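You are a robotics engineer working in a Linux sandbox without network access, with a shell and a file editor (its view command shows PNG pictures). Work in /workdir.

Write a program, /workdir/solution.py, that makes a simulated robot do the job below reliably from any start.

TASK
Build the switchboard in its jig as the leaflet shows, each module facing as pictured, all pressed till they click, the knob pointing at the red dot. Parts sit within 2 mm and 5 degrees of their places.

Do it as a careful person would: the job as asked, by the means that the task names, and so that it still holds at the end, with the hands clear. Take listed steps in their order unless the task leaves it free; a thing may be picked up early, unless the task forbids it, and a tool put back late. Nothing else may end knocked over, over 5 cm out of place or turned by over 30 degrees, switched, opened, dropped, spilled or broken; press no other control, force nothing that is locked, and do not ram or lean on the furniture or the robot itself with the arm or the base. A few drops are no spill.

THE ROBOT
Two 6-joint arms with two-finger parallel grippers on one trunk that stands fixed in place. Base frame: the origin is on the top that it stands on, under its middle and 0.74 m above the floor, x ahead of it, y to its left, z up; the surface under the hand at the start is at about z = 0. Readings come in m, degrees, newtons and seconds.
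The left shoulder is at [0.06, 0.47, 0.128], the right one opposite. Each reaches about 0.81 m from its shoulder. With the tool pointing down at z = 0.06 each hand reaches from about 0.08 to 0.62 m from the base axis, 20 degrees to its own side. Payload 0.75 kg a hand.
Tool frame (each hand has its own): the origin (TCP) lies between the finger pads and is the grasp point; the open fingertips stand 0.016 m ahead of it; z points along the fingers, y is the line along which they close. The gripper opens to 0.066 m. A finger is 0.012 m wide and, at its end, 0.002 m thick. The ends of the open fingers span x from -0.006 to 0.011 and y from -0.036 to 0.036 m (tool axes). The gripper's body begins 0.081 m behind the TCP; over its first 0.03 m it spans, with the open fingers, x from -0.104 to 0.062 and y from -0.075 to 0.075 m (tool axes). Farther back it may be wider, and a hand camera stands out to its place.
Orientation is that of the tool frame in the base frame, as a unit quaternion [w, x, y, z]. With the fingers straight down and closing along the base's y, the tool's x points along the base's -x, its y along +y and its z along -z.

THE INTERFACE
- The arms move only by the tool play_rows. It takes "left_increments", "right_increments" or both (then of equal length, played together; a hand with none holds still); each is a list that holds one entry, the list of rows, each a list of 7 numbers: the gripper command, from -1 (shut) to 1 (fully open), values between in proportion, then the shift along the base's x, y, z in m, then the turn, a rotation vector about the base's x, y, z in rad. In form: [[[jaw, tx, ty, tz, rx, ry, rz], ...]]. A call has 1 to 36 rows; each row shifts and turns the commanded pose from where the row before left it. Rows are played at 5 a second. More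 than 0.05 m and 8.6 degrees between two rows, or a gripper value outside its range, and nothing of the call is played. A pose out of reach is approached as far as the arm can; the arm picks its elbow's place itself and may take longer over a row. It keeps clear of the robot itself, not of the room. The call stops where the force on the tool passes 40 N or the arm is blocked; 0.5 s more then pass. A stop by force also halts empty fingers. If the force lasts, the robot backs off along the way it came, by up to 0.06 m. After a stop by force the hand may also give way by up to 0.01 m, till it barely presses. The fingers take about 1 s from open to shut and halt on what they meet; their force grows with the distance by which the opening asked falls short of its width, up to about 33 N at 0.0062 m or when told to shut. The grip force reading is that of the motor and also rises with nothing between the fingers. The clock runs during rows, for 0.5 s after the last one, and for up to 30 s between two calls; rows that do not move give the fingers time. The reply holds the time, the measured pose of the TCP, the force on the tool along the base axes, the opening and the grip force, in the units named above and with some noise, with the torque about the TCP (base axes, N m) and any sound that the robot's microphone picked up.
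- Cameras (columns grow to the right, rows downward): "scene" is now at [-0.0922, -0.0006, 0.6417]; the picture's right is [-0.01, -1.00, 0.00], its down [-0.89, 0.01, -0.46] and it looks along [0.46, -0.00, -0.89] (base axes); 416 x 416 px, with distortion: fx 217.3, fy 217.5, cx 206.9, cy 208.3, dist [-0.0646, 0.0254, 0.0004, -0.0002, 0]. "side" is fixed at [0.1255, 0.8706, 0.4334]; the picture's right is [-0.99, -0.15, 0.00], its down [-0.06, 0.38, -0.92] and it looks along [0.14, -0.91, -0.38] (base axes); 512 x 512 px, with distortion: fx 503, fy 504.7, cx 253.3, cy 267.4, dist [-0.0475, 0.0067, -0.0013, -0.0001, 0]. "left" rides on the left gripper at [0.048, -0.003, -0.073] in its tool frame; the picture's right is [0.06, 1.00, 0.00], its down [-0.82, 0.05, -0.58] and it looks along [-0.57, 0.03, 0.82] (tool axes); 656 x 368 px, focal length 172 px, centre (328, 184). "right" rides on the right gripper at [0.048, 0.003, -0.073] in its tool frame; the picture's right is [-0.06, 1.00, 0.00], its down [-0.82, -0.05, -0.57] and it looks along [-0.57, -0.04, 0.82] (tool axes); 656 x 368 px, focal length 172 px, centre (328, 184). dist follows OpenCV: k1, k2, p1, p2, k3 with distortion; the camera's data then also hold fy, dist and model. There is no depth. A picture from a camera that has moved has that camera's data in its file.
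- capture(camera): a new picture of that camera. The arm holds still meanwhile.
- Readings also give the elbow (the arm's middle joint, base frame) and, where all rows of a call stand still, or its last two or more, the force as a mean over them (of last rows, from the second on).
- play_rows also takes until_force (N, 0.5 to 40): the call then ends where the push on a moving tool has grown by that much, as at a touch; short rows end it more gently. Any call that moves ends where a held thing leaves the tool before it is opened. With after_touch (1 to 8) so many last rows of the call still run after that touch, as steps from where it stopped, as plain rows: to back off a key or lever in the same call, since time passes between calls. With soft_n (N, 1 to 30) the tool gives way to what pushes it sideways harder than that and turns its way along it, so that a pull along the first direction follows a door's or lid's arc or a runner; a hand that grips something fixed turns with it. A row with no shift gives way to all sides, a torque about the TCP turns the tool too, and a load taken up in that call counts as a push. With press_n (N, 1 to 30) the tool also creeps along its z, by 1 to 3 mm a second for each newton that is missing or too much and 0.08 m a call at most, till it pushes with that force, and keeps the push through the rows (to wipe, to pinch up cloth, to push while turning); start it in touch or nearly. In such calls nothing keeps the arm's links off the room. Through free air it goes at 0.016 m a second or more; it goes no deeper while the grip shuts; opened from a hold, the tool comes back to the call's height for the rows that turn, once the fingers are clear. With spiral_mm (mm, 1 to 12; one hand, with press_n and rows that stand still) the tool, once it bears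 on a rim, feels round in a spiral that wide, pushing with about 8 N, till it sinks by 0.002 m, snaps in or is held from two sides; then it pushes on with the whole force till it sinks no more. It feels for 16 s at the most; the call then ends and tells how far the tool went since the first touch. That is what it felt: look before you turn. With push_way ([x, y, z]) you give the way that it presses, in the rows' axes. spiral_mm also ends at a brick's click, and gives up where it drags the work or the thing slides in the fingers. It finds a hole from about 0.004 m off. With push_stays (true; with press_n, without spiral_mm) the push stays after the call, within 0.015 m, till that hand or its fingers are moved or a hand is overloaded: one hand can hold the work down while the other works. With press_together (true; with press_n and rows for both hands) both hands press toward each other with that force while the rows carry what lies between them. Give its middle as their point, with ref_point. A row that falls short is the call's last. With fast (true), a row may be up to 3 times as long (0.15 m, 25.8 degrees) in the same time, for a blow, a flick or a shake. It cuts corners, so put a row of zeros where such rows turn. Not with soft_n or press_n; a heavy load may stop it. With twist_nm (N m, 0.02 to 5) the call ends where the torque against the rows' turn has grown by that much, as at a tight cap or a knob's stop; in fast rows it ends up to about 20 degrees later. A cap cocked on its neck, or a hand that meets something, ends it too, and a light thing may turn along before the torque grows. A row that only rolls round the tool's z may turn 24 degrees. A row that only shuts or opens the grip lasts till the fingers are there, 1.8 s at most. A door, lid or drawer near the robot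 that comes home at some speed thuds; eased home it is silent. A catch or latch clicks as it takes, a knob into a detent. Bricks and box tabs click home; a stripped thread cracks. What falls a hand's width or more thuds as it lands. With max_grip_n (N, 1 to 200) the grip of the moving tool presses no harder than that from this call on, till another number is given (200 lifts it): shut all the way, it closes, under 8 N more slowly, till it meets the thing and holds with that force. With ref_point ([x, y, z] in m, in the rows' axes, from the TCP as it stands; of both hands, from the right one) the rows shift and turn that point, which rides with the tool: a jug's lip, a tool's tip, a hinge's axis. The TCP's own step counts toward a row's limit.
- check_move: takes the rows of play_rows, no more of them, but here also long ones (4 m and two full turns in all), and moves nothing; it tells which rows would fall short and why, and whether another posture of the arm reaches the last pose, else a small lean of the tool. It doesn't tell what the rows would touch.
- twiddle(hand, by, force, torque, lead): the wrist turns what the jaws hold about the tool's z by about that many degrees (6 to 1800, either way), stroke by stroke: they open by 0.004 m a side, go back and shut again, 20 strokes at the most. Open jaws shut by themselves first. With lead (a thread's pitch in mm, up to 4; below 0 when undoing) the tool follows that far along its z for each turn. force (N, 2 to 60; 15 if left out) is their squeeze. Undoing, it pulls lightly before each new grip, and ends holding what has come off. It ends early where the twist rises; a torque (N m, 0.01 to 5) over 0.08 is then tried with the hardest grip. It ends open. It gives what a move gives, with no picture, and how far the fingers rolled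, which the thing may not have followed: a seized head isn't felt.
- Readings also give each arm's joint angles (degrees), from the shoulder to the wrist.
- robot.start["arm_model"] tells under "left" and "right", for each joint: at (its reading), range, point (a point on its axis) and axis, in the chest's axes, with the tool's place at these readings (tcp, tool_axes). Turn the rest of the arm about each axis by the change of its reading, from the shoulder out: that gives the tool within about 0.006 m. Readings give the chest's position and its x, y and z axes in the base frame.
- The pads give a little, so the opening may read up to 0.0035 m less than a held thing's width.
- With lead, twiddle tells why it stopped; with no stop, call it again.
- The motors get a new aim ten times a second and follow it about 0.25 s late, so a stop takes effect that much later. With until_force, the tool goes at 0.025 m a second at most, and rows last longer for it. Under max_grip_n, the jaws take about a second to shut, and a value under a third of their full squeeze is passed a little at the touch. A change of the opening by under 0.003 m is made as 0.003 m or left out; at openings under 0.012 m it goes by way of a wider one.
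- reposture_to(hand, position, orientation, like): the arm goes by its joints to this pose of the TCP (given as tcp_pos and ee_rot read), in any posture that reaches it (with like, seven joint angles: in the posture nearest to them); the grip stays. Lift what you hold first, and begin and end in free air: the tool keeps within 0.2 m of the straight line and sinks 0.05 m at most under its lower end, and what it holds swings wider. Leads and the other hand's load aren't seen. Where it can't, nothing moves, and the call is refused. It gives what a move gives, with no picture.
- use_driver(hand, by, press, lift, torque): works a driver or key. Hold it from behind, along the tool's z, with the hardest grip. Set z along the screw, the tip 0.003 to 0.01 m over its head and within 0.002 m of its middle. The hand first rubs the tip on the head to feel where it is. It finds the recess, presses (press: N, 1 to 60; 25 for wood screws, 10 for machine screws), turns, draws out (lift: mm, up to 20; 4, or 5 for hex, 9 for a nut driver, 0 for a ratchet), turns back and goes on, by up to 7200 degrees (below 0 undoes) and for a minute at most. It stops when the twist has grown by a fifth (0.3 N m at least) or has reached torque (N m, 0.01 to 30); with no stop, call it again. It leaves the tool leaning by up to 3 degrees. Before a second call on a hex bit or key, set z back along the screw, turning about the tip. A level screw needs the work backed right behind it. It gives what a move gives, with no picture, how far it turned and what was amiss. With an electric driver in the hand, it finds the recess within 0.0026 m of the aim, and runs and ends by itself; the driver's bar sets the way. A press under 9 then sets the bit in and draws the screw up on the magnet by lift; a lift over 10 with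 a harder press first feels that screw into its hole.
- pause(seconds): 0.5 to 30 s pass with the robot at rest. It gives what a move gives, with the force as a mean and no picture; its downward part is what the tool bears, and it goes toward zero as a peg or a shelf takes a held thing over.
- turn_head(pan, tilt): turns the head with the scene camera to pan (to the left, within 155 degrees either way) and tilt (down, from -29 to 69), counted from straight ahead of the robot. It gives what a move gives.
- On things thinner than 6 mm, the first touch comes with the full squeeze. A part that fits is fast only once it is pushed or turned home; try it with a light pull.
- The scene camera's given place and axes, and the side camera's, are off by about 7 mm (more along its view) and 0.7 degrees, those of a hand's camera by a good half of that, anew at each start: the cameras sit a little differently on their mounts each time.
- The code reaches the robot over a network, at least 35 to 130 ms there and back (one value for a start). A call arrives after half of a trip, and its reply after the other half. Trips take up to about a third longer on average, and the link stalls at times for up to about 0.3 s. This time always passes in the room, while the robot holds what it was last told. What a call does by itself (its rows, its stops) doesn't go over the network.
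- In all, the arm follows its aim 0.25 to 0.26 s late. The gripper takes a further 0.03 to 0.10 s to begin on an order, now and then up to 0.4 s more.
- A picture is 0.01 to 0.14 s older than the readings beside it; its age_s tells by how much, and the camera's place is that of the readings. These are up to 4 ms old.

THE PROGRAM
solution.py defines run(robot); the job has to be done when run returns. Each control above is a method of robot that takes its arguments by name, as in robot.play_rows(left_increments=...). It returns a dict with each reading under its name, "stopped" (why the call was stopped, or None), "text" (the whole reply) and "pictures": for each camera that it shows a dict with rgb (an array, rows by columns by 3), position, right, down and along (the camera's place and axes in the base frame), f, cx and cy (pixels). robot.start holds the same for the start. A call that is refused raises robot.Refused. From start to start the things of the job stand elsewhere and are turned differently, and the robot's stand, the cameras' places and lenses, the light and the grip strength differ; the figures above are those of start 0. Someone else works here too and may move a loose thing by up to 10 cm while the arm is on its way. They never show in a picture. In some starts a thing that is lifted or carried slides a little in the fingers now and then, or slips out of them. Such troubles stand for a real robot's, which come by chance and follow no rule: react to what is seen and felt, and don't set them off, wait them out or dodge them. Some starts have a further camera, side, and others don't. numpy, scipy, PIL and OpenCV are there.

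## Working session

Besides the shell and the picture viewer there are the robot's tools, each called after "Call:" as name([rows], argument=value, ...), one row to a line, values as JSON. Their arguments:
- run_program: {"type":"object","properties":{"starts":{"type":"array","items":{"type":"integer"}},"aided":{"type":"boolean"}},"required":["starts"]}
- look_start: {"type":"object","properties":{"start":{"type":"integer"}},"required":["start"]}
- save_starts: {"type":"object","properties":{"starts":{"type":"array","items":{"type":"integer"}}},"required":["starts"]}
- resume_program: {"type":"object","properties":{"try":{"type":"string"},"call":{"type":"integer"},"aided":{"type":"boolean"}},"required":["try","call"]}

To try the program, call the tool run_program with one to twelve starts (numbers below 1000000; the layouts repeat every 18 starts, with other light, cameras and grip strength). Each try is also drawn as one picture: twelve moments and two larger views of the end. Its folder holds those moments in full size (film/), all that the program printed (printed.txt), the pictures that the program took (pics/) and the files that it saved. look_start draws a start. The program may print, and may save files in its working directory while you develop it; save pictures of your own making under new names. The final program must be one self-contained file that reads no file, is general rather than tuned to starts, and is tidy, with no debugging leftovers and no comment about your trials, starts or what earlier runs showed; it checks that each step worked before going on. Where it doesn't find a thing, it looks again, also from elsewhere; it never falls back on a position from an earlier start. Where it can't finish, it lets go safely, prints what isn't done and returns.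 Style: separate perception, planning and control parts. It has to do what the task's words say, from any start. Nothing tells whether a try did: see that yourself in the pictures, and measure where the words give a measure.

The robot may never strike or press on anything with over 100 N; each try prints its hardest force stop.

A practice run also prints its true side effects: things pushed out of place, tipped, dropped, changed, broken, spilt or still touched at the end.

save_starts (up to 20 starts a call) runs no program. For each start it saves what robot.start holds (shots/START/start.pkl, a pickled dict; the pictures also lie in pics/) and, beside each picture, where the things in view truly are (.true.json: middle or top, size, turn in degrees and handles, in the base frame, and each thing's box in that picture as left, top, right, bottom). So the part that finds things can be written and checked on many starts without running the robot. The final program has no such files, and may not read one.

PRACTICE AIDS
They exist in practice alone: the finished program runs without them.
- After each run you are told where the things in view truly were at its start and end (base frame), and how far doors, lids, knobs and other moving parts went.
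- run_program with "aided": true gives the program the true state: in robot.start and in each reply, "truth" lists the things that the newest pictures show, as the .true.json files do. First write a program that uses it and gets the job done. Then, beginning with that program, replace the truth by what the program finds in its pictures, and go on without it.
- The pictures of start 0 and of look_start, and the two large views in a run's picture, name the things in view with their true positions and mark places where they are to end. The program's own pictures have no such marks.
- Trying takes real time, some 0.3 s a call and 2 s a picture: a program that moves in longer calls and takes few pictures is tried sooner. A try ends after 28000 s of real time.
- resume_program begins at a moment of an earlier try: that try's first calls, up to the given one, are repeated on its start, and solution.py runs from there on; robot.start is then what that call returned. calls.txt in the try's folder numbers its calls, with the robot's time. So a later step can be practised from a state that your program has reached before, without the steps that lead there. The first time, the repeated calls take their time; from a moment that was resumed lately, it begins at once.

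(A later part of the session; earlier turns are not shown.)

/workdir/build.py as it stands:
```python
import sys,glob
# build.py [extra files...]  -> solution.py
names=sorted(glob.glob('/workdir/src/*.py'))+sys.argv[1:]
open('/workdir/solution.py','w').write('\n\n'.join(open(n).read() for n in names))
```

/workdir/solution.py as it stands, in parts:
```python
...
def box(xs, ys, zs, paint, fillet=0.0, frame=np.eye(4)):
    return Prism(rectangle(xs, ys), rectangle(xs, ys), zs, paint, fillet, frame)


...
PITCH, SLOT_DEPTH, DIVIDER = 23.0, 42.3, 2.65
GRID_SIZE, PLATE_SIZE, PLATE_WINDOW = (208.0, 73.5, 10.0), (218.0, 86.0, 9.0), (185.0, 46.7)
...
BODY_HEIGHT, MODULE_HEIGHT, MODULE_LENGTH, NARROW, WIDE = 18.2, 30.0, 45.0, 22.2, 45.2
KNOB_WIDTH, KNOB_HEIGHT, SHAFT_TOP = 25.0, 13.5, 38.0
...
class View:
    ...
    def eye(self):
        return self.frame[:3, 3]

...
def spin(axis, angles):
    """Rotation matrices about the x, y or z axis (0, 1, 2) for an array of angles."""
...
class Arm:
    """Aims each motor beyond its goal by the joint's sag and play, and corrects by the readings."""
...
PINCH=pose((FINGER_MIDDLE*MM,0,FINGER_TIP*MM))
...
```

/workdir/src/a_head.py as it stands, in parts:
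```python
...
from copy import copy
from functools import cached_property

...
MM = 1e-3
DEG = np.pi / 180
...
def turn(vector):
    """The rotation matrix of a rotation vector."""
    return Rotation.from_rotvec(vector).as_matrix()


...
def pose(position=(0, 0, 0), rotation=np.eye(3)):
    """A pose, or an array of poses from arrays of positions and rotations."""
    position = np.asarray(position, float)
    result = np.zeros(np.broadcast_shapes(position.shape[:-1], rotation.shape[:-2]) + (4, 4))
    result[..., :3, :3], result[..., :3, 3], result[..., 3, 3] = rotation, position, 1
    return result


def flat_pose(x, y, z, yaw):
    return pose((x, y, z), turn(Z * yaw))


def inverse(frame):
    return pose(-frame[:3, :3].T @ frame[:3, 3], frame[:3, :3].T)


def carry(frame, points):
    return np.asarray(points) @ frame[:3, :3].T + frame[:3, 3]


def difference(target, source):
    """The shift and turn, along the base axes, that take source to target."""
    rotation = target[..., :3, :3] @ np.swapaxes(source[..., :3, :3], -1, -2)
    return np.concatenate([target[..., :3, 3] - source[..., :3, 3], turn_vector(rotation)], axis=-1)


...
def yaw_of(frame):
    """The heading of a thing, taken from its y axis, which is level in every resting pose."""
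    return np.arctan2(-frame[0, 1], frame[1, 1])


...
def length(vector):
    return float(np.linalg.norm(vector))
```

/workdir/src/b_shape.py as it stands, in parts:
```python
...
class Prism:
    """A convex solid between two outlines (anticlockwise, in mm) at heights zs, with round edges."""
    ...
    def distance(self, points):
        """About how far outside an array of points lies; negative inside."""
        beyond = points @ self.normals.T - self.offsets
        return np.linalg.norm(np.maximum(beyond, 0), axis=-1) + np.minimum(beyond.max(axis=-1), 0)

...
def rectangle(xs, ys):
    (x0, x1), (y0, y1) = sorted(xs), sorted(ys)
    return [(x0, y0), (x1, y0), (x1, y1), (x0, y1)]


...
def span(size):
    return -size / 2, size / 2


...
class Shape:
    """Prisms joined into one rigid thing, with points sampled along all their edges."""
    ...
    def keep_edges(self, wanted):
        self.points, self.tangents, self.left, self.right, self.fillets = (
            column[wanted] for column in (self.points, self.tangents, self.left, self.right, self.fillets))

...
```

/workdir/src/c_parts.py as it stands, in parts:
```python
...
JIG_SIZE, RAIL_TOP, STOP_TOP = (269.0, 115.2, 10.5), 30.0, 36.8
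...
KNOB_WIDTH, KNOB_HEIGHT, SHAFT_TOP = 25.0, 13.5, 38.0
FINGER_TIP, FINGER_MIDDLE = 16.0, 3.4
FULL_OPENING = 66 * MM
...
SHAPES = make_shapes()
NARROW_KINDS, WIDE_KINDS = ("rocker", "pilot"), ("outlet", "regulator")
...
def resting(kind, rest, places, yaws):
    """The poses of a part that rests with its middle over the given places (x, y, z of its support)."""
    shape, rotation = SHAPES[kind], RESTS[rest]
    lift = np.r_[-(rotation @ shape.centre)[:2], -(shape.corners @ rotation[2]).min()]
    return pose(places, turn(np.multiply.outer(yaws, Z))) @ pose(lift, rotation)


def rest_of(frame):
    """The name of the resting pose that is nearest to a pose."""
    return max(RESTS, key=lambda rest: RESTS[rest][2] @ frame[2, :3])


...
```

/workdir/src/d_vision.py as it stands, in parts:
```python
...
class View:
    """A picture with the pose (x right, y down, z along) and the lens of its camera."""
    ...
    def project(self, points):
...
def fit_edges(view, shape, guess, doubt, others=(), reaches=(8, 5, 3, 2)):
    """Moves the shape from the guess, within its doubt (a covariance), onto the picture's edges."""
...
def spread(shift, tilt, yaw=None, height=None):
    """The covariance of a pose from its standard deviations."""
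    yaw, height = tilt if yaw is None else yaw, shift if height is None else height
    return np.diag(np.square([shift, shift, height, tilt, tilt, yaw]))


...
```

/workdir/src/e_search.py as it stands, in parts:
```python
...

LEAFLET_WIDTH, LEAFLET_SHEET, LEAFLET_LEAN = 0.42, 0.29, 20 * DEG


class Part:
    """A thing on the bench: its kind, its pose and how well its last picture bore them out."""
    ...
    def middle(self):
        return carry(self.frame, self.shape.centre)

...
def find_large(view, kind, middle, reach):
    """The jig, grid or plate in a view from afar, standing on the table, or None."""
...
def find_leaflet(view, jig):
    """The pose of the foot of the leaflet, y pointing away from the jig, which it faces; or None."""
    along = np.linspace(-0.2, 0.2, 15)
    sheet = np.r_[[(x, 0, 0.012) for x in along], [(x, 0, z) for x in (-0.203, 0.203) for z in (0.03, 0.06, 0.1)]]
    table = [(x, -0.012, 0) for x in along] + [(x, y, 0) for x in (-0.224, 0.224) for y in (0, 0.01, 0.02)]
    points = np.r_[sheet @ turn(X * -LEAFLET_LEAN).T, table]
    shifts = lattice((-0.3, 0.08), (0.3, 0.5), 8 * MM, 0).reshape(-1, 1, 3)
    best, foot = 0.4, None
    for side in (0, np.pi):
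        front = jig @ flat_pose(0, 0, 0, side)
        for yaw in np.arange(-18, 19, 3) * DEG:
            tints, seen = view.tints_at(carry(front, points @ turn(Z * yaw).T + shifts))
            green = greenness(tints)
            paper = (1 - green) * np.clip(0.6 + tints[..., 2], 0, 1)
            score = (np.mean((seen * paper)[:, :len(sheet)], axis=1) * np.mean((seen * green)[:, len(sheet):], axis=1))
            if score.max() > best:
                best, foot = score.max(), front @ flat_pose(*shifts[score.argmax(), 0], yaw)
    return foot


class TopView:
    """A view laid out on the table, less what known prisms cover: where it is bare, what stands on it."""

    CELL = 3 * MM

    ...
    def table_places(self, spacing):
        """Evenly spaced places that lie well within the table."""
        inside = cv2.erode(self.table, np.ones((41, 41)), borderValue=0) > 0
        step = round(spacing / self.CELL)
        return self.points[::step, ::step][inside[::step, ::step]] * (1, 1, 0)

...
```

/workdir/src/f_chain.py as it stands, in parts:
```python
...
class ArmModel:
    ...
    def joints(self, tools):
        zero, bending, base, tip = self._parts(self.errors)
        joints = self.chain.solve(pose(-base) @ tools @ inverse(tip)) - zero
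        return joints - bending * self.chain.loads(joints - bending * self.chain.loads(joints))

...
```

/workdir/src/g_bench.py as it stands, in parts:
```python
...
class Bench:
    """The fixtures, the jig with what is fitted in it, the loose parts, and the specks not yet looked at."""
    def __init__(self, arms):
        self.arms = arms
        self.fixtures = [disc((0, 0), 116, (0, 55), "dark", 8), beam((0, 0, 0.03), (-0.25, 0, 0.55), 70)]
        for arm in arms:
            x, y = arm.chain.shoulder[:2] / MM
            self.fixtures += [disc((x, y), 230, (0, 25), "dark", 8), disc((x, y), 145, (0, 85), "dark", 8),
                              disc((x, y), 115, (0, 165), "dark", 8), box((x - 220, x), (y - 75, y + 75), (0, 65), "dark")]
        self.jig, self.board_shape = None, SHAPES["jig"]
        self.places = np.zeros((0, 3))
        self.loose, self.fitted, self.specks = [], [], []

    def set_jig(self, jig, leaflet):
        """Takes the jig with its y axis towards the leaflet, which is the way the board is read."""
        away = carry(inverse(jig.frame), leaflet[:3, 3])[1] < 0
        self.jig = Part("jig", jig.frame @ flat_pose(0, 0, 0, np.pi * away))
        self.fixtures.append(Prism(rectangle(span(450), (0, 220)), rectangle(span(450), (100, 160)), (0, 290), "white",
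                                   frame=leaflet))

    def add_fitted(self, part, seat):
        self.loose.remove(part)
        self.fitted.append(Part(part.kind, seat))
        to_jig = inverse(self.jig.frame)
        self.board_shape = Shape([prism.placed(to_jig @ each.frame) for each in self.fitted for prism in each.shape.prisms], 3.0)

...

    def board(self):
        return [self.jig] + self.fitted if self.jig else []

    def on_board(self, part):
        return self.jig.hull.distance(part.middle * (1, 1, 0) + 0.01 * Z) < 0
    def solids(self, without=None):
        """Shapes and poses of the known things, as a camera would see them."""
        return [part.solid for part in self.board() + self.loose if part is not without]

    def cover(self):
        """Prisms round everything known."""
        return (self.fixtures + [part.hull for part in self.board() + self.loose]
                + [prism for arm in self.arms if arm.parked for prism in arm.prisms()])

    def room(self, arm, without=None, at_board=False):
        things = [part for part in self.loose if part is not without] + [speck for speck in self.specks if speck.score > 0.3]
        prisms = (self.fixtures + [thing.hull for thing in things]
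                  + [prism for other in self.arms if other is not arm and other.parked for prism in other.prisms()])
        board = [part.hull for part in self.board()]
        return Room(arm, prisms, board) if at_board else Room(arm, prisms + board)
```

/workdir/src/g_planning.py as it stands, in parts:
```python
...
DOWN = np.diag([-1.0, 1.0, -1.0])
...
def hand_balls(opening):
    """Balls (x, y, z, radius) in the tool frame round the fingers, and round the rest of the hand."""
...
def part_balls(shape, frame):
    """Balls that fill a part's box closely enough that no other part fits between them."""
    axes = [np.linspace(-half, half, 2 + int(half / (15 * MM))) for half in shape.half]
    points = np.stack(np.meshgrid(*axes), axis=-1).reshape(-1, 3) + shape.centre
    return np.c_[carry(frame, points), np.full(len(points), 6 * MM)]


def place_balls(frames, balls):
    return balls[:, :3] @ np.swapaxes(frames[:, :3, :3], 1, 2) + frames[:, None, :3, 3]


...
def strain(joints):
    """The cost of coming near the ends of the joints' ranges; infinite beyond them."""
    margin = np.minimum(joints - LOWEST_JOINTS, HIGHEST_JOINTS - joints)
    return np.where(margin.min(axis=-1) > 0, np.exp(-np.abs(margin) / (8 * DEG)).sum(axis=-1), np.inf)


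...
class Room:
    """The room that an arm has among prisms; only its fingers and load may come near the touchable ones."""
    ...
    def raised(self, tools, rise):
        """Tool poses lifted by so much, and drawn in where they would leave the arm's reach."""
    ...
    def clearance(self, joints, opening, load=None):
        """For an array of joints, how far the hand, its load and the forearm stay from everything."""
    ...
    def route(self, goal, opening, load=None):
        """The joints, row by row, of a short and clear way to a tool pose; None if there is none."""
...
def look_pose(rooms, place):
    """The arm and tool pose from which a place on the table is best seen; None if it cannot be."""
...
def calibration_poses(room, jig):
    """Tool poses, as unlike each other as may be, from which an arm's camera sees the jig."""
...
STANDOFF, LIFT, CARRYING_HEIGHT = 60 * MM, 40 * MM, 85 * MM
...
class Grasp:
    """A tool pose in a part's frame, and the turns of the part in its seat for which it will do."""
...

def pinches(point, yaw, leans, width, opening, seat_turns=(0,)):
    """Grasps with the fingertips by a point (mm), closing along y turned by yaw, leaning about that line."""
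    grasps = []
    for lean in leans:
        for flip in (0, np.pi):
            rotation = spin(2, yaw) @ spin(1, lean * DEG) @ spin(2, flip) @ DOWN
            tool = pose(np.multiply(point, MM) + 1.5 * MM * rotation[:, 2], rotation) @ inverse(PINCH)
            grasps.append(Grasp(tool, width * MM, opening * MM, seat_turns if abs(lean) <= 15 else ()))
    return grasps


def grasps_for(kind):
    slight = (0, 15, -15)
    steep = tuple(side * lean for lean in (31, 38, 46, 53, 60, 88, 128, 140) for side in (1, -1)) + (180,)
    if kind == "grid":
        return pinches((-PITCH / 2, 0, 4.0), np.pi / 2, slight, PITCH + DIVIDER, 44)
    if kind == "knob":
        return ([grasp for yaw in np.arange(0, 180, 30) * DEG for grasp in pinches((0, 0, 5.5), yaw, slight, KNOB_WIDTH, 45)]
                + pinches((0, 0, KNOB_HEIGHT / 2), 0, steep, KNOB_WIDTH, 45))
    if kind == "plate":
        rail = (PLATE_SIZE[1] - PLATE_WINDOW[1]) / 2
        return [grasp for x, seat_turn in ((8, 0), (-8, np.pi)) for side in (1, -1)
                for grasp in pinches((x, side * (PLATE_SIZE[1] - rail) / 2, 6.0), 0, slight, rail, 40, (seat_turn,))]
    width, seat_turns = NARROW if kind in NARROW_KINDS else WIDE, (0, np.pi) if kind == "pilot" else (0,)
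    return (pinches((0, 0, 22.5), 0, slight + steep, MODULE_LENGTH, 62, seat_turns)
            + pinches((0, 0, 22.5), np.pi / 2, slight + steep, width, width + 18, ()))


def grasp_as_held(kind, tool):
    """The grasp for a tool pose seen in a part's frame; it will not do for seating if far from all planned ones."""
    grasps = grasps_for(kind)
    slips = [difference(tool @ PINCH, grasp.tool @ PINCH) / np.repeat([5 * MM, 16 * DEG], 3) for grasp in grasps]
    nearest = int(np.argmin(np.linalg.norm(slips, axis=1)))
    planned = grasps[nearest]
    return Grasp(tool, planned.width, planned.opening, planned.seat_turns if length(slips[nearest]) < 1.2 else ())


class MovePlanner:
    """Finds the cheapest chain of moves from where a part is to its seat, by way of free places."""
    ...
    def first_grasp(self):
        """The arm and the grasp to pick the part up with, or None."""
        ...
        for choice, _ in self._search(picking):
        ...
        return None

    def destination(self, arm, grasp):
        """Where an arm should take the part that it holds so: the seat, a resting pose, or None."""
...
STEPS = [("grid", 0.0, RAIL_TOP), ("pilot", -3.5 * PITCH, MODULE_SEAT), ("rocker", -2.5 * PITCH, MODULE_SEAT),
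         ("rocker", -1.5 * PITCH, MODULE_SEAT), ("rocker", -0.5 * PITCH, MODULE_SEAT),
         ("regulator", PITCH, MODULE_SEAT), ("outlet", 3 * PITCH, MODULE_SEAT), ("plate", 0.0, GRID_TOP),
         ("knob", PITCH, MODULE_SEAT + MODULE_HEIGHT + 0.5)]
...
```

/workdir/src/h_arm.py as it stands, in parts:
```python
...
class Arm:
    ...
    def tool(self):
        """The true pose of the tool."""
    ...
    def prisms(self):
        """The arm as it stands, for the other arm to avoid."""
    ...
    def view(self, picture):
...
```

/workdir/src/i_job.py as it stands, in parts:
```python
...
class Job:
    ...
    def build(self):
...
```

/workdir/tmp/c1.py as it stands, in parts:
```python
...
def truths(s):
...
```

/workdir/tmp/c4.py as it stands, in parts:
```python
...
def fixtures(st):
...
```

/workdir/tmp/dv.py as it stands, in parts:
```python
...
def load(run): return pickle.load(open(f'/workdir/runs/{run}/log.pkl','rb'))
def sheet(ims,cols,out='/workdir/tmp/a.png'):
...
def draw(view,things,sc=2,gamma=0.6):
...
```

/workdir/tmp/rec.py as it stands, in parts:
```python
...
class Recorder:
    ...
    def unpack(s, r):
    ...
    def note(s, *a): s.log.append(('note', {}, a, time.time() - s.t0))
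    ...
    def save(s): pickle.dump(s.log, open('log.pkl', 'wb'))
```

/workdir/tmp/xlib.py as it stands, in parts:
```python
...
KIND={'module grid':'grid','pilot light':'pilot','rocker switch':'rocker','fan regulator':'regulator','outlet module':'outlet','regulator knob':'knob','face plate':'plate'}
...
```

```bash
cd /workdir && mv src/g_planning.py src/g1_planning.py && mv src/g_bench.py src/g2_bench.py && cat > tmp/p1.py <<'E'
import sys,time; sys.path.insert(0,'/workdir/tmp')
from c1 import *
class Fake:
    def __init__(s,st): s.start=st
def world(s,rng,jit=0):
    st=pickle.load(open(f'shots/{s}/start.pkl','rb')); v=View(st['pictures']['scene'])
    B=Bench([Arm(Fake(st),sd) for sd in ('left','right')])
    jig=find_large(v,'jig',(.28,0,0),.35); B.set_jig(jig,find_leaflet(v,jig.frame)); B.places=TopView(v,[]).table_places(.03)
    for t in truths(s):
        if t['name'] in KIND:
            k=KIND[t['name']]; rest='upright' if t['tilt']<40 else rng.choice(['left side','right side'])
            B.loose.append(Part(k,resting(k,rest,np.r_[t['centre'][:2],0],np.array([t['yaw']*DEG+jit*rng.uniform(0,7)]))[0]))
    for a in B.arms: park(a)
    return B
def park(a): a.joints=a.model.joints(pose(a.chain.shoulder*(1,1,0)+(.25,0,.26),DOWN)); a.parked=True
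def drive(B,a,goal,opening,part=None,g=None):
    for o in B.arms:
        if o is not a: park(o)
    a.parked=False
    p=B.room(a,part).route(goal,opening,None if part is None else part_balls(part.shape,inverse(g.tool)))
    a.joints=a.model.joints(goal)
    return 'NOROUTE' if p is None else len(p)
if __name__=='__main__':
  for s in map(int,sys.argv[2:]):
    rng=np.random.default_rng(s+int(sys.argv[1])*100); B=world(s,rng,int(sys.argv[1])>0); t0=time.time(); out=f'{s} jig {B.jig.frame[:2,3]} cal {[len(calibration_poses(B.room(a),B.jig.frame)) for a in B.arms]} looks {sum(look_pose([B.room(a) for a in B.arms],p.middle*(1,1,0)) is not None for p in B.loose)}:'
    for kind,x,z in STEPS:
        seat=B.jig.frame@pose((x*MM,0,z*MM)); part=min((p for p in B.loose if p.kind==kind),key=lambda p:length(p.middle-B.jig.middle)); out+=f' | {kind[:3]}'
        for n in range(5):
            c=MovePlanner(B,part,seat).first_grasp()
            if c is None: out+=' NOGRASP'; break
            a,g=c; r1=drive(B,a,part.frame@g.tool@pose(-STANDOFF*Z),g.opening); a.joints=a.model.joints(B.room(a).raised(part.frame@g.tool,LIFT))
            lean=np.degrees(np.arccos(min(1,-(part.frame@g.tool)[2,2])))
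            T=MovePlanner(B,part,seat).destination(a,g)
            if T is None: out+=' NODEST'; break
            fin=np.allclose(T[:3,3],seat[:3,3])
            r2=drive(B,a,B.room(a).raised(T@g.tool,CARRYING_HEIGHT-T[2,3] if fin else LIFT),g.width,part,g); part.frame=T
            out+=f' {a.side[0]}{lean:.0f}({r1},{r2})'
            if fin: break
            a.joints=a.model.joints(T@g.tool@pose(-STANDOFF*Z))
        B.add_fitted(part,seat)
    print(out,f'{time.time()-t0:.0f}s',flush=True)
E
export OMP_NUM_THREADS=1; (python3 tmp/p1.py 0 0 1 2 3 4 5 6 7 8 > tmp/o1 2>&1 &  python3 tmp/p1.py 0 9 10 11 12 13 14 15 16 17 > tmp/o2 2>&1; wait); cat tmp/o1 tmp/o2
```

```text
0 jig [ 0.34 -0.03] cal [7, 7] looks 9: | gri l0(11,27) | pil r39(18,22) l0(27,16) | roc NOGRASP | roc NOGRASP | roc r47(15,23) r0(8,24) | reg r0(10,22) | out r0(11,18) | pla l15(19,15) | kno r0(14,13) 10s
1 jig [ 0.3   0.02] cal [7, 7] looks 9: | gri l0(16,16) | pil l32(17,22) l0(29,16) | roc r25(15,22) l0(17,8) | roc r32(12,21) l0(16,22) | roc r25(11,21) l0(18,20) | reg r0(7,16) | out r0(13,13) | pla l0(14,28) | kno r0(12,33) 7s
2 jig [ 0.24  0.07] cal [7, 7] looks 9: | gri l0(18,20) | pil r3(8,9) r39(27,19) l0(14,8) | roc r32(15,26) l0(31,20) | roc r3(15,17) r32(27,19) l0(14,8) | roc r32(11,22) l0(19,20) | reg r0(11,12) | out r0(8,7) | pla l0(17,31) | kno l0(12,30) 19s
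3 jig [ 0.33 -0.09] cal [7, 7] looks 9: | gri l15(23,25) r0(27,27) | pil r32(10,19) r0(29,16) | roc r25(26,22) r0(30,16) | roc r25(22,18) r0(30,16) | roc r39(11,20) r0(28,16) | reg r0(15,15) | out r0(12,13) | pla l15(13,17) | kno r0(26,24) 8s
4 jig [ 0.34  0.03] cal [7, 7] looks 9: | gri l0(17,13) | pil r32(16,18) l0(19,12) | roc NOGRASP | roc r25(13,20) l0(23,12) | roc r47(14,36) l0(18,20) | reg l0(6,30) | out r0(12,24) | pla l0(19,14) | kno r0(17,14) 9s
5 jig [ 0.29  0.07] cal [7, 7] looks 9: | gri l0(13,13) | pil l39(8,30) l0(27,15) | roc l3(9,19) l47(10,27) l0(8,16) | roc r47(14,31) l0(17,20) | roc r3(8,8) r47(10,34) l0(23,12) | reg r0(12,12) | out r0(8,8) | pla l0(16,30) | kno r15(15,8) 20s
6 jig [ 0.3   0.01] cal [7, 7] looks 9: | gri l0(8,13) | pil r32(15,24) l0(15,8) | roc NOGRASP | roc r32(18,20) l0(18,20) | roc r32(12,18) l0(18,22) | reg r0(15,14) | out r0(12,12) | pla l0(10,16) | kno r0(21,31) 10s
7 jig [ 0.3  -0.08] cal [7, 7] looks 9: | gri l15(32,11) | pil r3(8,18) r47(29,29) r0(27,11) | roc r32(17,26) r0(11,12) | roc NOGRASP | roc r43(13,19) r32(27,25) r0(29,16) | reg r0(11,10) | out r0(13,16) | pla l15(11,15) | kno r0(12,29) 20s
8 jig [ 0.23 -0.07] cal [7, 7] looks 9: | gri l0(14,28) | pil l25(6,20) l0(12,8) | roc r32(12,18) r0(11,11) | roc r3(18,6) r47(10,27) r0(27,16) | roc r39(27,31) r0(9,9) | reg r0(17,17) | out r0(14,17) | pla l0(10,15) | kno r0(21,12) 14s
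9 jig [ 0.34  0.01] cal [7, 7] looks 9: | gri l0(13,25) | pil r3(15,18) l47(17,27) l0(8,16) | roc r25(15,24) l0(23,12) | roc r25(14,19) l0(16,20) | roc r3(11,11) r39(27,27) l0(27,18) | reg r0(17,10) | out r0(11,10) | pla l0(12,25) | kno r0(15,25) 18s
10 jig [ 0.34  0.02] cal [7, 7] looks 9: | gri l0(15,26) | pil r39(22,26) l0(27,16) | roc r32(14,23) l0(23,12) | roc r32(20,21) l0(16,20) | roc r3(10,10) r39(27,27) l0(27,18) | reg r0(14,13) | out r0(9,9) | pla l0(9,15) | kno r15(25,36) 14s
11 jig [ 0.29  0.02] cal [7, 7] looks 9: | gri l0(13,13) | pil l39(20,17) l0(27,15) | roc r32(12,20) l0(18,20) | roc r47(19,21) l0(17,22) | roc r3(8,15) r47(10,20) l0(17,22) | reg r0(7,16) | out r0(10,26) | pla l0(8,18) | kno r15(16,15) 14s
12 jig [ 0.29 -0.02] cal [7, 7] looks 9: | gri l0(11,33) | pil r32(14,19) l0(15,8) | roc r3(13,15) l32(30,31) l0(10,15) | roc r39(15,33) r0(27,15) | roc r0(31,31) | reg r0(13,13) | out r0(10,10) | pla l0(9,24) | kno r15(16,17) 12s
13 jig [ 0.34 -0.07] cal [7, 7] looks 9: | gri l0(19,12) r0(27,27) | pil r3(18,21) r39(27,27) l0(27,16) | roc r3(14,16) r47(10,27) r0(8,16) | roc r32(11,25) r0(11,16) | roc r32(12,24) r0(29,16) | reg r0(18,15) | out r0(27,8) | pla l15(14,14) | kno r0(19,13) 20s
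14 jig [ 0.16 -0.  ] cal [7, 7] looks 9: | gri r0(13,13) | pil l32(12,20) l0(29,23) | roc NOGRASP | roc l32(22,27) l0(10,8) | roc l25(15,18) l0(12,9) | reg l0(11,12) | out l0(9,12) | pla r0(12,19) | kno l0(18,12) 9s
15 jig [ 0.35 -0.09] cal [7, 7] looks 9: | gri r15(19,16) | pil r25(13,17) r0(30,28) | roc r47(16,25) r0(27,16) | roc r25(11,18) r0(12,16) | roc r3(13,10) r47(10,27) r0(8,16) | reg r0(14,13) | out r0(14,15) | pla l15(8,17) | kno r0(12,18) 12s
16 jig [ 0.26  0.02] cal [7, 7] looks 9: | gri l0(25,9) | pil r47(15,22) l0(14,8) | roc l25(17,16) l0(12,16) | roc r25(33,32) l0(19,20) | roc r0(16,28) | reg r0(11,27) | out r0(8,8) | pla l0(14,28) | kno r0(16,14) 7s
17 jig [ 0.34  0.08] cal [7, 7] looks 9: | gri l0(16,14) | pil r32(11,19) l0(23,12) | roc l47(15,25) l0(27,16) | roc r39(26,27) l0(15,16) | roc r32(15,24) l0(16,20) | reg r15(10,23) | out r0(11,9) | pla l0(15,28) | kno r15(13,16) 8s
```

```bash
cd /workdir && cat > tmp/p2.py <<'E'
import sys,time; sys.path.insert(0,'/workdir/tmp')
from p1 import *
for s in map(int,sys.argv[1:]):
    B=world(s,np.random.default_rng(s))
    for p in B.loose:
        if p.kind!='rocker': continue
        res=[]
        for a in B.arms:
            R=B.room(a,p)
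            for gi,g in enumerate(grasps_for(p.kind)):
                T=p.frame@g.tool
                if T[2,2]>-.47: continue
                q=a.model.joints(T[None])
                if not np.isfinite(strain(q))[0]: continue
                c=R.clearance(q,g.opening)[0]
                f,b=hand_balls(g.opening); allb=np.vstack([f,b]); P=place_balls(T[None],allb)[0]
                D=np.array([pr.distance(P)-allb[:,3] for pr in R.prisms]); i,j=np.unravel_index(D.argmin(),D.shape)
                res.append((round(c*1000,1),a.side[0],gi,round(np.degrees(np.arccos(-T[2,2]))),'prism',int(i),R.prisms[i].corners.mean(0).round(2),'ball',(allb[j]*1000).round()))
        res.sort(key=lambda r:-r[0])
        if res[0][0]<5:
            print(s,p.frame[:3,3],'in jig frame',carry(inverse(B.jig.frame),p.middle)*1000, np.degrees(yaw_of(inverse(B.jig.frame)@p.frame)))
            for r in res[:3]: print('    ',*r)
E
python3 tmp/p2.py 0 4 6 7 14
```

```text
0 [ 0.33 -0.19  0.01] in jig frame [161.08 -28.55  11.04] -75.72265030705304
     -12.4 r 12 47 prism 22 [ 0.34 -0.03  0.02] ball [  7. -36.   0.   7.]
     -12.5 r 9 54 prism 22 [ 0.34 -0.03  0.02] ball [-3. 36.  0.  7.]
     -12.9 r 13 47 prism 22 [ 0.34 -0.03  0.02] ball [-3. 36.  0.  7.]
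0 [ 0.46 -0.18  0.01] in jig frame [ 140.3   132.35   11.04] -56.722650307053044
     -6.8 r 27 3 prism 10 [ 0.65 -0.07  0.14] ball [ -85.    0. -102.   30.]
4 [ 0.43 -0.01  0.01] in jig frame [ 56.93  88.2   11.04] 171.69580968217792
     -13.7 r 26 3 prism 22 [ 0.34  0.03  0.02] ball [  7.  36.   0.   7.]
     -14.1 r 27 3 prism 22 [ 0.34  0.03  0.02] ball [ -3. -36.   0.   7.]
     -14.7 r 22 25 prism 22 [ 0.34  0.03  0.02] ball [  7.  36.   0.   7.]
6 [ 0.3  -0.15  0.01] in jig frame [172.74  -8.14  11.04] 111.27206190205791
     -5.1 r 18 32 prism 22 [ 0.3   0.01  0.02] ball [  0.  43. -26.  18.]
     -5.2 r 22 25 prism 22 [ 0.3   0.01  0.02] ball [ -5.  40. -12.  10.]
     -5.5 r 23 25 prism 22 [ 0.3   0.01  0.02] ball [  0. -43. -26.  18.]
7 [ 0.21 -0.2   0.01] in jig frame [102.52 -98.31  11.04] -159.34097861788308
     -3.2 l 25 25 prism 22 [ 0.3  -0.08  0.02] ball [  0.  43. -26.  18.]
     -3.2 r 25 25 prism 22 [ 0.3  -0.08  0.02] ball [  0.  43. -26.  18.]
     -3.9 l 21 32 prism 22 [ 0.3  -0.08  0.02] ball [  0.  43. -26.  18.]
14 [ 0.16  0.15  0.01] in jig frame [-150.84   15.92   11.04] -99.00687139623426
     -20.7 l 26 3 prism 22 [ 0.16 -0.    0.02] ball [  7.  34.   8.   5.]
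     -20.7 l 27 3 prism 22 [ 0.16 -0.    0.02] ball [ -1. -34.   8.   5.]
     -21.8 l 22 25 prism 22 [ 0.16 -0.    0.02] ball [-1. 34.  8.  5.]
```

```bash
cd /workdir && python3 - <<'E'
import sys; sys.path.insert(0,'tmp')
from c1 import *
print([t for t in truths(0) if 'leaf' in t['name']])
st=pickle.load(open('shots/0/start.pkl','rb'))
ims=[]
for s in (0,):
    t=[t for t in truths(s) if 'leaf' in t['name']][0]; F=flat_pose(*t['centre'][:2],0,t['yaw']*DEG)
    for cam in ('side','scene'):
        v=View(st['pictures'][cam]); im=cv2.resize((255*(v.rgb/255)**.7).astype(np.uint8)[...,::-1],None,fx=1.5,fy=1.5)
        sx,sy,sz=t['size']
        for lean,col in ((20,(0,0,255)),(28,(0,255,255))):
            P=np.array([(-sx/2,-sy/2,0),(sx/2,-sy/2,0),(sx/2,-sy/2+sz*np.tan(lean*DEG),sz),(-sx/2,-sy/2+sz*np.tan(lean*DEG),sz)])
            cv2.polylines(im,[np.int32(v.project(carry(F,P))*1.5)],True,col,1)
        ims.append(im)
sheet(ims,2)
E
```

```text
[{'name': 'switchboard leaflet', 'centre': [0.633, -0.078, 0.133], 'size': [0.42, 0.193, 0.265], 'yaw': -95.0, 'tilt': 0, 'foot_top_z': [0.0, 0.265], 'box': [-18, 134, 170, 322]}]
```

View /workdir/tmp/a.png

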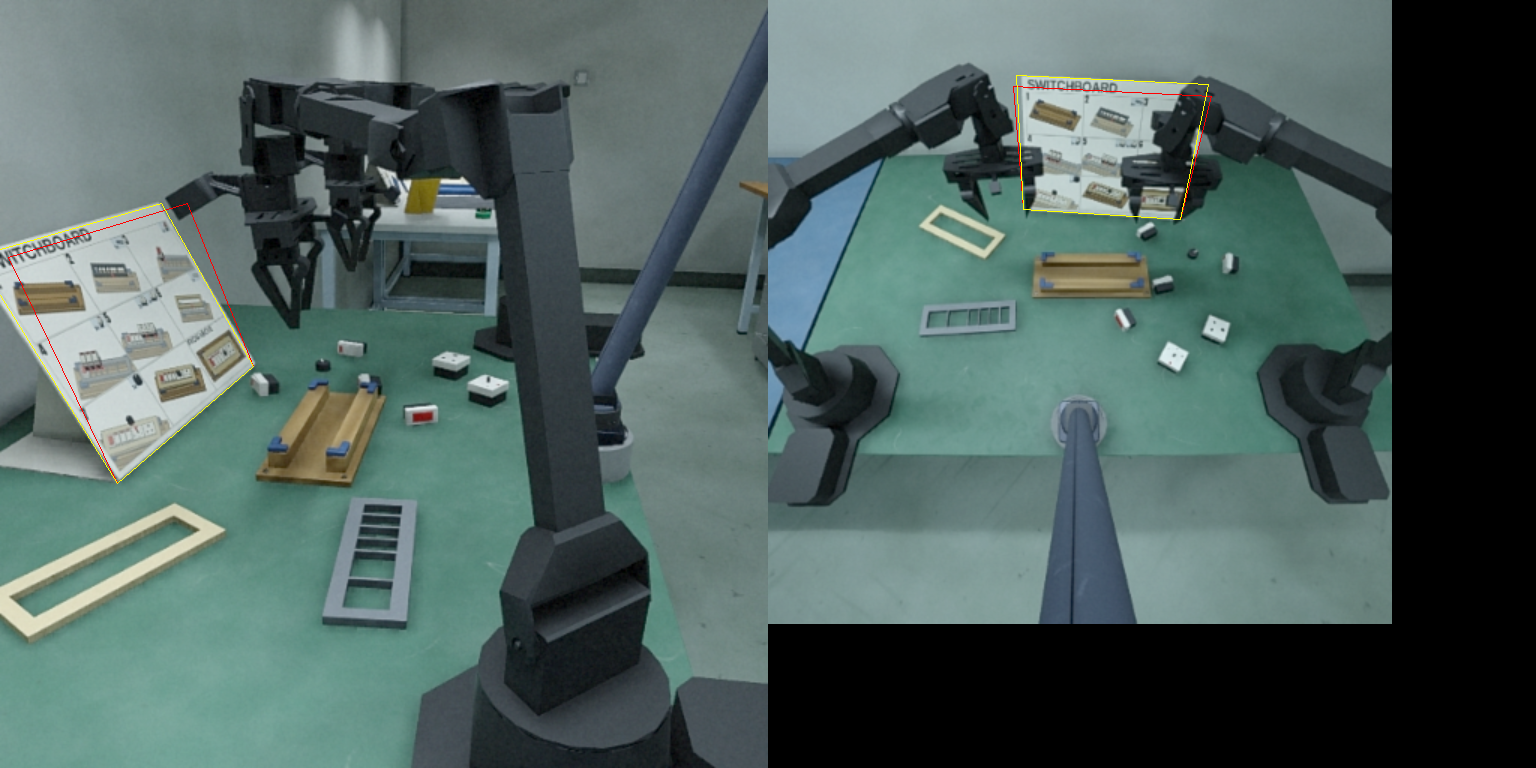

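```bash
cd /workdir && python3 - <<'E'
p='src/e_search.py'; s=open(p).read()
s=s.replace("LEAFLET_WIDTH, LEAFLET_SHEET, LEAFLET_LEAN = 0.42, 0.29, 20 * DEG\n\n\n","")
s=s.replace("sheet @ turn(X * -LEAFLET_LEAN).T","carry(LEAFLET_LEAN, sheet)")
s=s.replace('''                best, foot = score.max(), front @ flat_pose(*shifts[score.argmax(), 0], yaw)
    return foot
''','''                best, foot = score.max(), front @ flat_pose(*shifts[score.argmax(), 0], yaw)
    if foot is None:
        return None
    shape = Shape([box(span(LEAFLET_SIZE[0]), (0, 1), (0, LEAFLET_SIZE[1]), "white", frame=LEAFLET_LEAN)], 5.0)
    shape.keep_edges(shape.points[:, 2] < 0.1)
    fit = fit_edges(view, shape, foot, spread(15 * MM, 0.1 * DEG, 3 * DEG, 0.2 * MM), reaches=(6, 4, 3, 2))
    return fit.frame if fit.agreement > 0.5 else foot
''')
open(p,'w').write(s)
p='src/c_parts.py'; s=open(p).read()
s=s.replace("FINGER_TIP, FINGER_MIDDLE =","LEAFLET_SIZE, LEAFLET_LEAN = (420.0, 300.0), pose(rotation=turn(X * -28 * DEG))\nFINGER_TIP, FINGER_MIDDLE =")
open(p,'w').write(s)
p='src/g2_bench.py'; s=open(p).read()
s=s.replace('''        self.fixtures.append(Prism(rectangle(span(450), (0, 220)), rectangle(span(450), (100, 160)), (0, 290), "white",
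                                   frame=leaflet))
''','''        width = span(LEAFLET_SIZE[0] + 20)
        self.fixtures.append(Prism(rectangle(width, (-5, 200)), rectangle(width, (140, 170)), (0, 275), "white", frame=leaflet))
        self.board_prisms = [box(span(JIG_SIZE[0]), span(JIG_SIZE[1]), (0, JIG_SIZE[2]), "wood", frame=self.jig.frame),
                             box(span(232), span(96), (0, STOP_TOP), "wood", frame=self.jig.frame)]
''')
s=s.replace('''        self.jig, self.board_shape = None, SHAPES["jig"]
''','''        self.jig, self.board_shape, self.board_prisms = None, SHAPES["jig"], []
''')
s=s.replace('''        to_jig = inverse''','''        self.board_prisms.append(self.fitted[-1].hull)
        to_jig = inverse''')
s=s.replace('''    def board(self):
        return [self.jig] + self.fitted if self.jig else []

''','')
s=s.replace("for part in self.board() + self.loose if part is not without]","for part in [self.jig] + self.fitted + self.loose if part is not without]")
s=s.replace("(self.fixtures + [part.hull for part in self.board() + self.loose]","(self.fixtures + self.board_prisms + [part.hull for part in self.loose]")
s=s.replace('''        board = [part.hull for part in self.board()]
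        return Room(arm, prisms, board) if at_board else Room(arm, prisms + board)''','''        return Room(arm, prisms, self.board_prisms) if at_board else Room(arm, prisms + self.board_prisms)''')
open(p,'w').write(s)
p='src/g1_planning.py'; s=open(p).read()
s=s.replace("MODULE_LENGTH, 62, seat_turns","MODULE_LENGTH, 58, seat_turns").replace("width, width + 18, ()","width, width + 13, ()")
open(p,'w').write(s)
p='tmp/p1.py'; s=open(p).read()
s=s.replace("    for t in truths(s):\n","""    E=[]
    for t in truths(s):
        if KIND.get(t['name']) in('grid','plate'): E.append(find_large(v,KIND[t['name']],(.25,0,0),.55).frame[:2,3]-t['centre'][:2])
    E=np.mean(E,0)
    for t in truths(s):
        t['centre'][:2]+=E
""")
open(p,'w').write(s)
E
python3 tmp/c4.py | awk 'NR%3==1' | tr '\n' ';'; echo; python3 tmp/p2.py 0 1 2 3 4 5 6 7 8 9 10 11 12 13 14 15 16 17
```

```text
0  leaf [-13.3  -95.74] -0.3 0.5;1  leaf [  3.81 -72.91] -0.0 0.6;2  leaf [  1.26 -93.88] 0.4 0.5;3  leaf [  8.7  -99.49] -0.2 0.6;4  leaf [  -7.42 -100.64] 0.4 0.5;5  leaf [  1.61 -96.08] -0.4 0.6;6  leaf [ 13.9  -80.24] -0.4 0.5;7  leaf [ -5.55 -82.54] 0.1 0.5;8  leaf [ -17.81 -113.75] -0.5 0.6;9  leaf [   6.24 -100.43] 0.9 0.5;10  leaf [  -5.75 -101.  ] 0.3 0.6;11  leaf [ -3.49 -88.76] -0.9 0.6;12  leaf [ -9.09 -94.4 ] -1.7 0.6;13  leaf [ -3.12 -90.11] 1.1 0.6;14  0.6;15  leaf [ 12.77 -82.82] -0.6 0.5;16  leaf [  4.05 -73.29] 0.8 0.7;17  leaf [ -5.59 -97.83] -0.4 0.6;
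0 [ 0.33 -0.2   0.01] in jig frame [166.7  -27.85  11.04] -75.72265030705304
     1.7 r 25 25 prism 22 [ 0.34 -0.03  0.01] ball [  0.  30.  14.   3.]
     1.6 r 24 25 prism 22 [ 0.34 -0.03  0.01] ball [ -1. -32.   8.   5.]
     1.4 r 21 32 prism 22 [ 0.34 -0.03  0.01] ball [  7.  32.   8.   5.]
4 [ 0.42 -0.01  0.01] in jig frame [ 55.1   83.83  11.04] 171.69580968217792
     -9.0 r 27 3 prism 23 [ 0.34  0.03  0.02] ball [  7. -38. -12.  10.]
     -9.3 r 26 3 prism 23 [ 0.34  0.03  0.02] ball [ -5.  38. -12.  10.]
     -11.3 l 31 43 prism 23 [ 0.34  0.03  0.02] ball [  0. -41. -26.  18.]
7 [ 0.21 -0.19  0.01] in jig frame [ 97.74 -93.03  11.04] -159.34097861788308
     0.7 l 20 32 prism 23 [ 0.3  -0.08  0.02] ball [  0. -41. -26.  18.]
     0.7 l 21 32 prism 23 [ 0.3  -0.08  0.02] ball [  0.  41. -26.  18.]
     0.7 l 25 25 prism 23 [ 0.3  -0.08  0.02] ball [  0.  41. -26.  18.]
14 [ 0.16  0.17  0.01] in jig frame [168.88 -14.58  11.04] 80.99312860376574
     0.8 l 26 3 prism 22 [ 0.16 -0.    0.01] ball [  7.  30.  14.   3.]
     0.8 l 27 3 prism 22 [ 0.16 -0.    0.01] ball [  0. -30.  14.   3.]
     -1.2 l 31 43 prism 23 [ 0.16 -0.    0.02] ball [  0. -41. -26.  18.]
```

```bash
cd /workdir && python3 - <<'E'
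p='src/g1_planning.py'; s=open(p).read()
i=s.index('def pinches('); j=s.index('def grasp_as_held')
s=s[:i]+'''def pinches(point, closing, leans, width, opening, seat_turns=()):
    """Grasps with the fingertips by a point (mm), closing along y as turned by closing, leaning about that line."""
    grasps = []
    for lean in leans:
        for flip in (0, np.pi):
            rotation = closing @ spin(1, lean * DEG) @ spin(2, flip) @ DOWN
            tool = pose(np.multiply(point, MM) + 1.5 * MM * rotation[:, 2], rotation) @ inverse(PINCH)
            grasps.append(Grasp(tool, width * MM, opening * MM, seat_turns if abs(lean) <= 15 else ()))
    return grasps


@cache
def grasps_for(kind):
    along_x, along_y, along_z = spin(2, np.pi / 2), np.eye(3), spin(0, np.pi / 2)
    slight = (0, 15, -15)
    steep = tuple(side * lean for lean in (31, 38, 46, 53, 60, 88, 128, 140) for side in (1, -1)) + (180,)
    if kind == "grid":
        return pinches((-PITCH / 2, 0, 4.0), along_x, slight, PITCH + DIVIDER, 44, (0,))
    if kind == "plate":
        rail = (PLATE_SIZE[1] - PLATE_WINDOW[1]) / 2
        return [grasp for x, seat_turn in ((8, 0), (-8, np.pi)) for y in span(PLATE_SIZE[1] - rail)
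                for grasp in pinches((x, y, 6.0), along_y, slight, rail, 40, (seat_turn,))]
    if kind == "knob":
        return ([grasp for yaw in np.arange(0, 180, 30) * DEG
                 for grasp in pinches((0, 0, 5.5), spin(2, yaw), slight, KNOB_WIDTH, 45, (0,))]
                + pinches((0, 0, KNOB_HEIGHT / 2), along_y, steep, KNOB_WIDTH, 45))
    width, seat_turns = NARROW if kind in NARROW_KINDS else WIDE, (0, np.pi) if kind == "pilot" else (0,)
    grasps = (pinches((0, 0, 22.5), along_y, slight + steep, MODULE_LENGTH, 58, seat_turns)
              + pinches((0, 0, 22.5), along_x, slight + steep, width, width + 13))
    return grasps + (pinches((0, 0, 16.2), along_z, (65, 90, 115, -65, -90, -115), 32.4, 48) if width == NARROW else [])


'''+s[j:]
open(p,'w').write(s)
p='src/a_head.py'; s=open(p).read()
s=s.replace("from functools import cached_property","from functools import cache, cached_property")
open(p,'w').write(s)
E
python3 --version
cat > tmp/dev.py <<'E'
import traceback, os
REPLAY = globals().get('REPLAY')
_dbg = {'R': None, 'f': None, 'clock': 0}
def mmdeg(d): return np.r_[d[:3]*1000, np.degrees(d[3:])].round(1)
def dbg(*a):
    R = _dbg['R']; n = sum(e[0] != 'note' for e in R.log) - 1
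    c = [e[2].get('clock', 0) for e in R.log[-12:] if isinstance(e[2], dict)]
    print(f'#{n} {c[-1] if c else 0:.0f}s', *a, file=_dbg['f'], flush=True)
def _wrap(owner, name, before=None, after=None):
    old = owner[name] if isinstance(owner, dict) else getattr(owner, name)
    static = not isinstance(owner, dict) and isinstance(owner.__dict__[name], staticmethod)
    def new(*a, **k):
        if before: before(*a, **k)
        r = old(*a, **k)
        if after: after(r, *a, **k)
        return r
    if isinstance(owner, dict): owner[name] = new
    else: setattr(owner, name, staticmethod(new) if static else new)
def _fr(f): return f'({f[0,3]:.3f},{f[1,3]:.3f},{f[2,3]:.3f}) {rest_of(f)} y{np.degrees(yaw_of(f)):.0f}'
def _shot(view, tag, things): _dbg['R'].note('fit', view.frame, tag, things)
def _after_refit(r, view, part, *a, **k):
    dbg('   refit', part.kind, '->', None if r is None else f'{r.kind} {r.score:.2f} {mmdeg(difference(r.frame, part.frame))}')
    _shot(view, 'refit' if r else 'FAIL', [((r or part).kind, (r or part).frame)])
def _after_rec(r, view, kinds, place, *a, **k):
    dbg('   recognise', place[:2].round(3), '->', None if r is None else f'{r.kind} {r.score:.0f} {_fr(r.frame)}')
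    _shot(view, 'rec', [(r.kind, r.frame)] if r else [])
_wrap(globals(), 'refit', after=_after_refit)
_wrap(globals(), 'recognise', after=_after_rec)
_wrap(globals(), 'find_mount', after=lambda r, *a: dbg('mount', round(r[1], 2), mmdeg(difference(r[0], a[1]))))
_wrap(globals(), 'find_jig_closely', after=lambda r, v, g, **k: (dbg('  jig', round(r.agreement, 2), mmdeg(difference(r.frame, g))), _shot(v, 'jig', [('jig', r.frame)])))
_wrap(Scout, 'find_jig', after=lambda r, s: dbg('jig', _fr(s.bench.jig.frame), [(p.kind, _fr(p.frame)) for p in s.bench.loose]))
_wrap(Scout, '_take_in', after=lambda r, s, v: dbg('specks', [(k.kinds[0][:2], *k.middle[:2].round(2).tolist(), round(k.score, 2)) for k in s.bench.specks if k.score > .1]))
_wrap(Scout, '_examine', before=lambda s, v, k: dbg('examine', k.kinds[0], k.middle[:2].round(3), round(k.score, 2)))
_wrap(Scout, 'sight', after=lambda r, s, arm, part, board: dbg('   sight board', mmdeg(difference(r, board)), 'part in board', mmdeg(difference(inverse(r) @ part.frame, np.eye(4)))))
_wrap(Fitter, 'pick', before=lambda s, arm, part, g: dbg('PICK', arm.side, part.kind, _fr(part.frame), f'lean {np.degrees(np.arccos(min(1, -(part.frame @ g.tool)[2, 2]))):.0f} w{g.width * 1000:.0f}'))
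_wrap(Fitter, 'put_down', before=lambda s, arm, f: dbg('PUT', arm.side, arm.part.kind, _fr(f)))
_wrap(Fitter, 'seat', before=lambda s, arm, f: dbg('SEAT', arm.side, arm.part.kind), after=lambda r, *a: dbg('SEATED'))
_wrap(Fitter, '_press', before=lambda *a: dbg(' press'))
_wrap(Fitter, '_push', after=lambda r, arm, home, *a: dbg('  pushed', mmdeg(difference(arm.tool, home)), arm.force, 'clicks', arm.clicks))
_wrap(Fitter, '_let_go', before=lambda arm, o: dbg('  let go', _fr(arm.tool @ inverse(arm.grasp.tool)), arm.force))
_wrap(Arm, 'set_jaw', after=lambda r, arm, o, **k: dbg(f'  jaw {o * 1000:.0f} -> {arm.opening * 1000:.1f}'))
_wrap(Job, '_recover', before=lambda s: dbg('!!! MISHAP', traceback.format_exc().strip().splitlines()[-1], [l.split()[-1] for l in traceback.format_exc().splitlines() if l.startswith('  File') and not l.endswith('new')]))
_plain_run = run
def run(robot):
    np.set_printoptions(suppress=True, linewidth=200, precision=1)
    R = _dbg['R'] = Recorder(robot, *(REPLAY or ())); _dbg['f'] = open(globals().get('DBG', 'dbg.txt'), 'w')
    try: _plain_run(R)
    except BaseException: dbg(traceback.format_exc()); raise
    finally:
        dbg('END', f'cpu {time.process_time():.0f}s')
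        if 'DBG' not in globals(): R.save()
E
sed -i 's/precision=1)/precision=3)/' tmp/dev.py
cat > tmp/ov.py <<'E'
# ov.py run first last [cols] : overlays of the fits noted for pictures in a range of calls
import sys; sys.path.insert(0,'/workdir/tmp')
from dv import *
run=sys.argv[1]; sel=sys.argv[2]; cols=int(sys.argv[3]) if len(sys.argv)>3 else 3; half=int(sys.argv[4]) if len(sys.argv)>4 else 110
want=set()
for w in sel.split(','):
    a,_,b=w.partition('-'); want|=set(range(int(a),int(b or a)+1))
n=-1; shots={}
for e in load(run):
    if e[0]!='note':
        n+=1
        if e[0]=='capture' and n in want: shots[n]=[e,None,[],'']
    elif e[2][0]=='fit' and n in shots: shots[n][1]=e[2][1]; shots[n][2]+=e[2][3]; shots[n][3]+=e[2][2]+' '
ims=[]
for n,(e,fr,things,tag) in shots.items():
    pic=list(unpack(e[2])['pictures'].values())[0]; v=View(pic,fr); sc=1500/cols/(2*half*1.3)
    im=np.ascontiguousarray(draw(v,[(SHAPES[k],f) for k,f in things],sc))
    c=v.project(carry(things[0][1],SHAPES[things[0][0]].centre)) if things else np.array(v.hidden.shape[::-1])/2
    H,W=v.hidden.shape; hw=min(int(half*1.3),W//2); hh=min(half,H//2); c=np.clip(c,(hw,hh),(W-hw,H-hh))
    im=im[int((c[1]-hh)*sc):int((c[1]+hh)*sc),int((c[0]-hw)*sc):int((c[0]+hw)*sc)].copy()
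    cv2.putText(im,f'{n} {tag} {[k for k,_ in things]}',(4,16),0,.55,(0,255,255),1); ims.append(im)
sheet(ims,cols)
E
cat > b.sh <<'E'
#!/bin/bash
# b.sh [run upto] : development build
cd /workdir
if [ -n "$1" ]; then echo "REPLAY=('$1',$2)" > tmp/replay.py; else echo "REPLAY=None" > tmp/replay.py; fi
python3 build.py tmp/rec.py tmp/replay.py tmp/dev.py && python3 -c "import ast;ast.parse(open('solution.py').read())"
E
chmod +x b.sh; ./b.sh; python3 tmp/p1.py 0 4 14; python3 -m pyflakes solution.py 2>&1 | head
```

```text
Python 3.13.15
4 jig [ 0.34  0.03] cal [7, 7] looks 9: | gri l0(17,12) | pil r32(16,18) l0(19,12) | roc l25(14,21) l47(19,25) l0(8,16) | roc r25(13,20) l0(23,12) | roc r47(14,15) l0(18,24) | reg l0(28,30) | out r0(12,24) | pla l0(10,24) | kno r0(17,14) 14s
14 jig [ 0.16 -0.  ] cal [7, 7] looks 9: | gri r0(13,17) | pil l32(12,19) r0(15,8) | roc l5(16,12) r32(16,28) r0(29,23) | roc l32(12,27) l0(29,24) | roc l25(15,18) l0(30,24) | reg l0(20,20) | out l0(8,25) | pla r0(12,19) | kno l0(14,22) 14s
python3.13: No module named pyflakes
```

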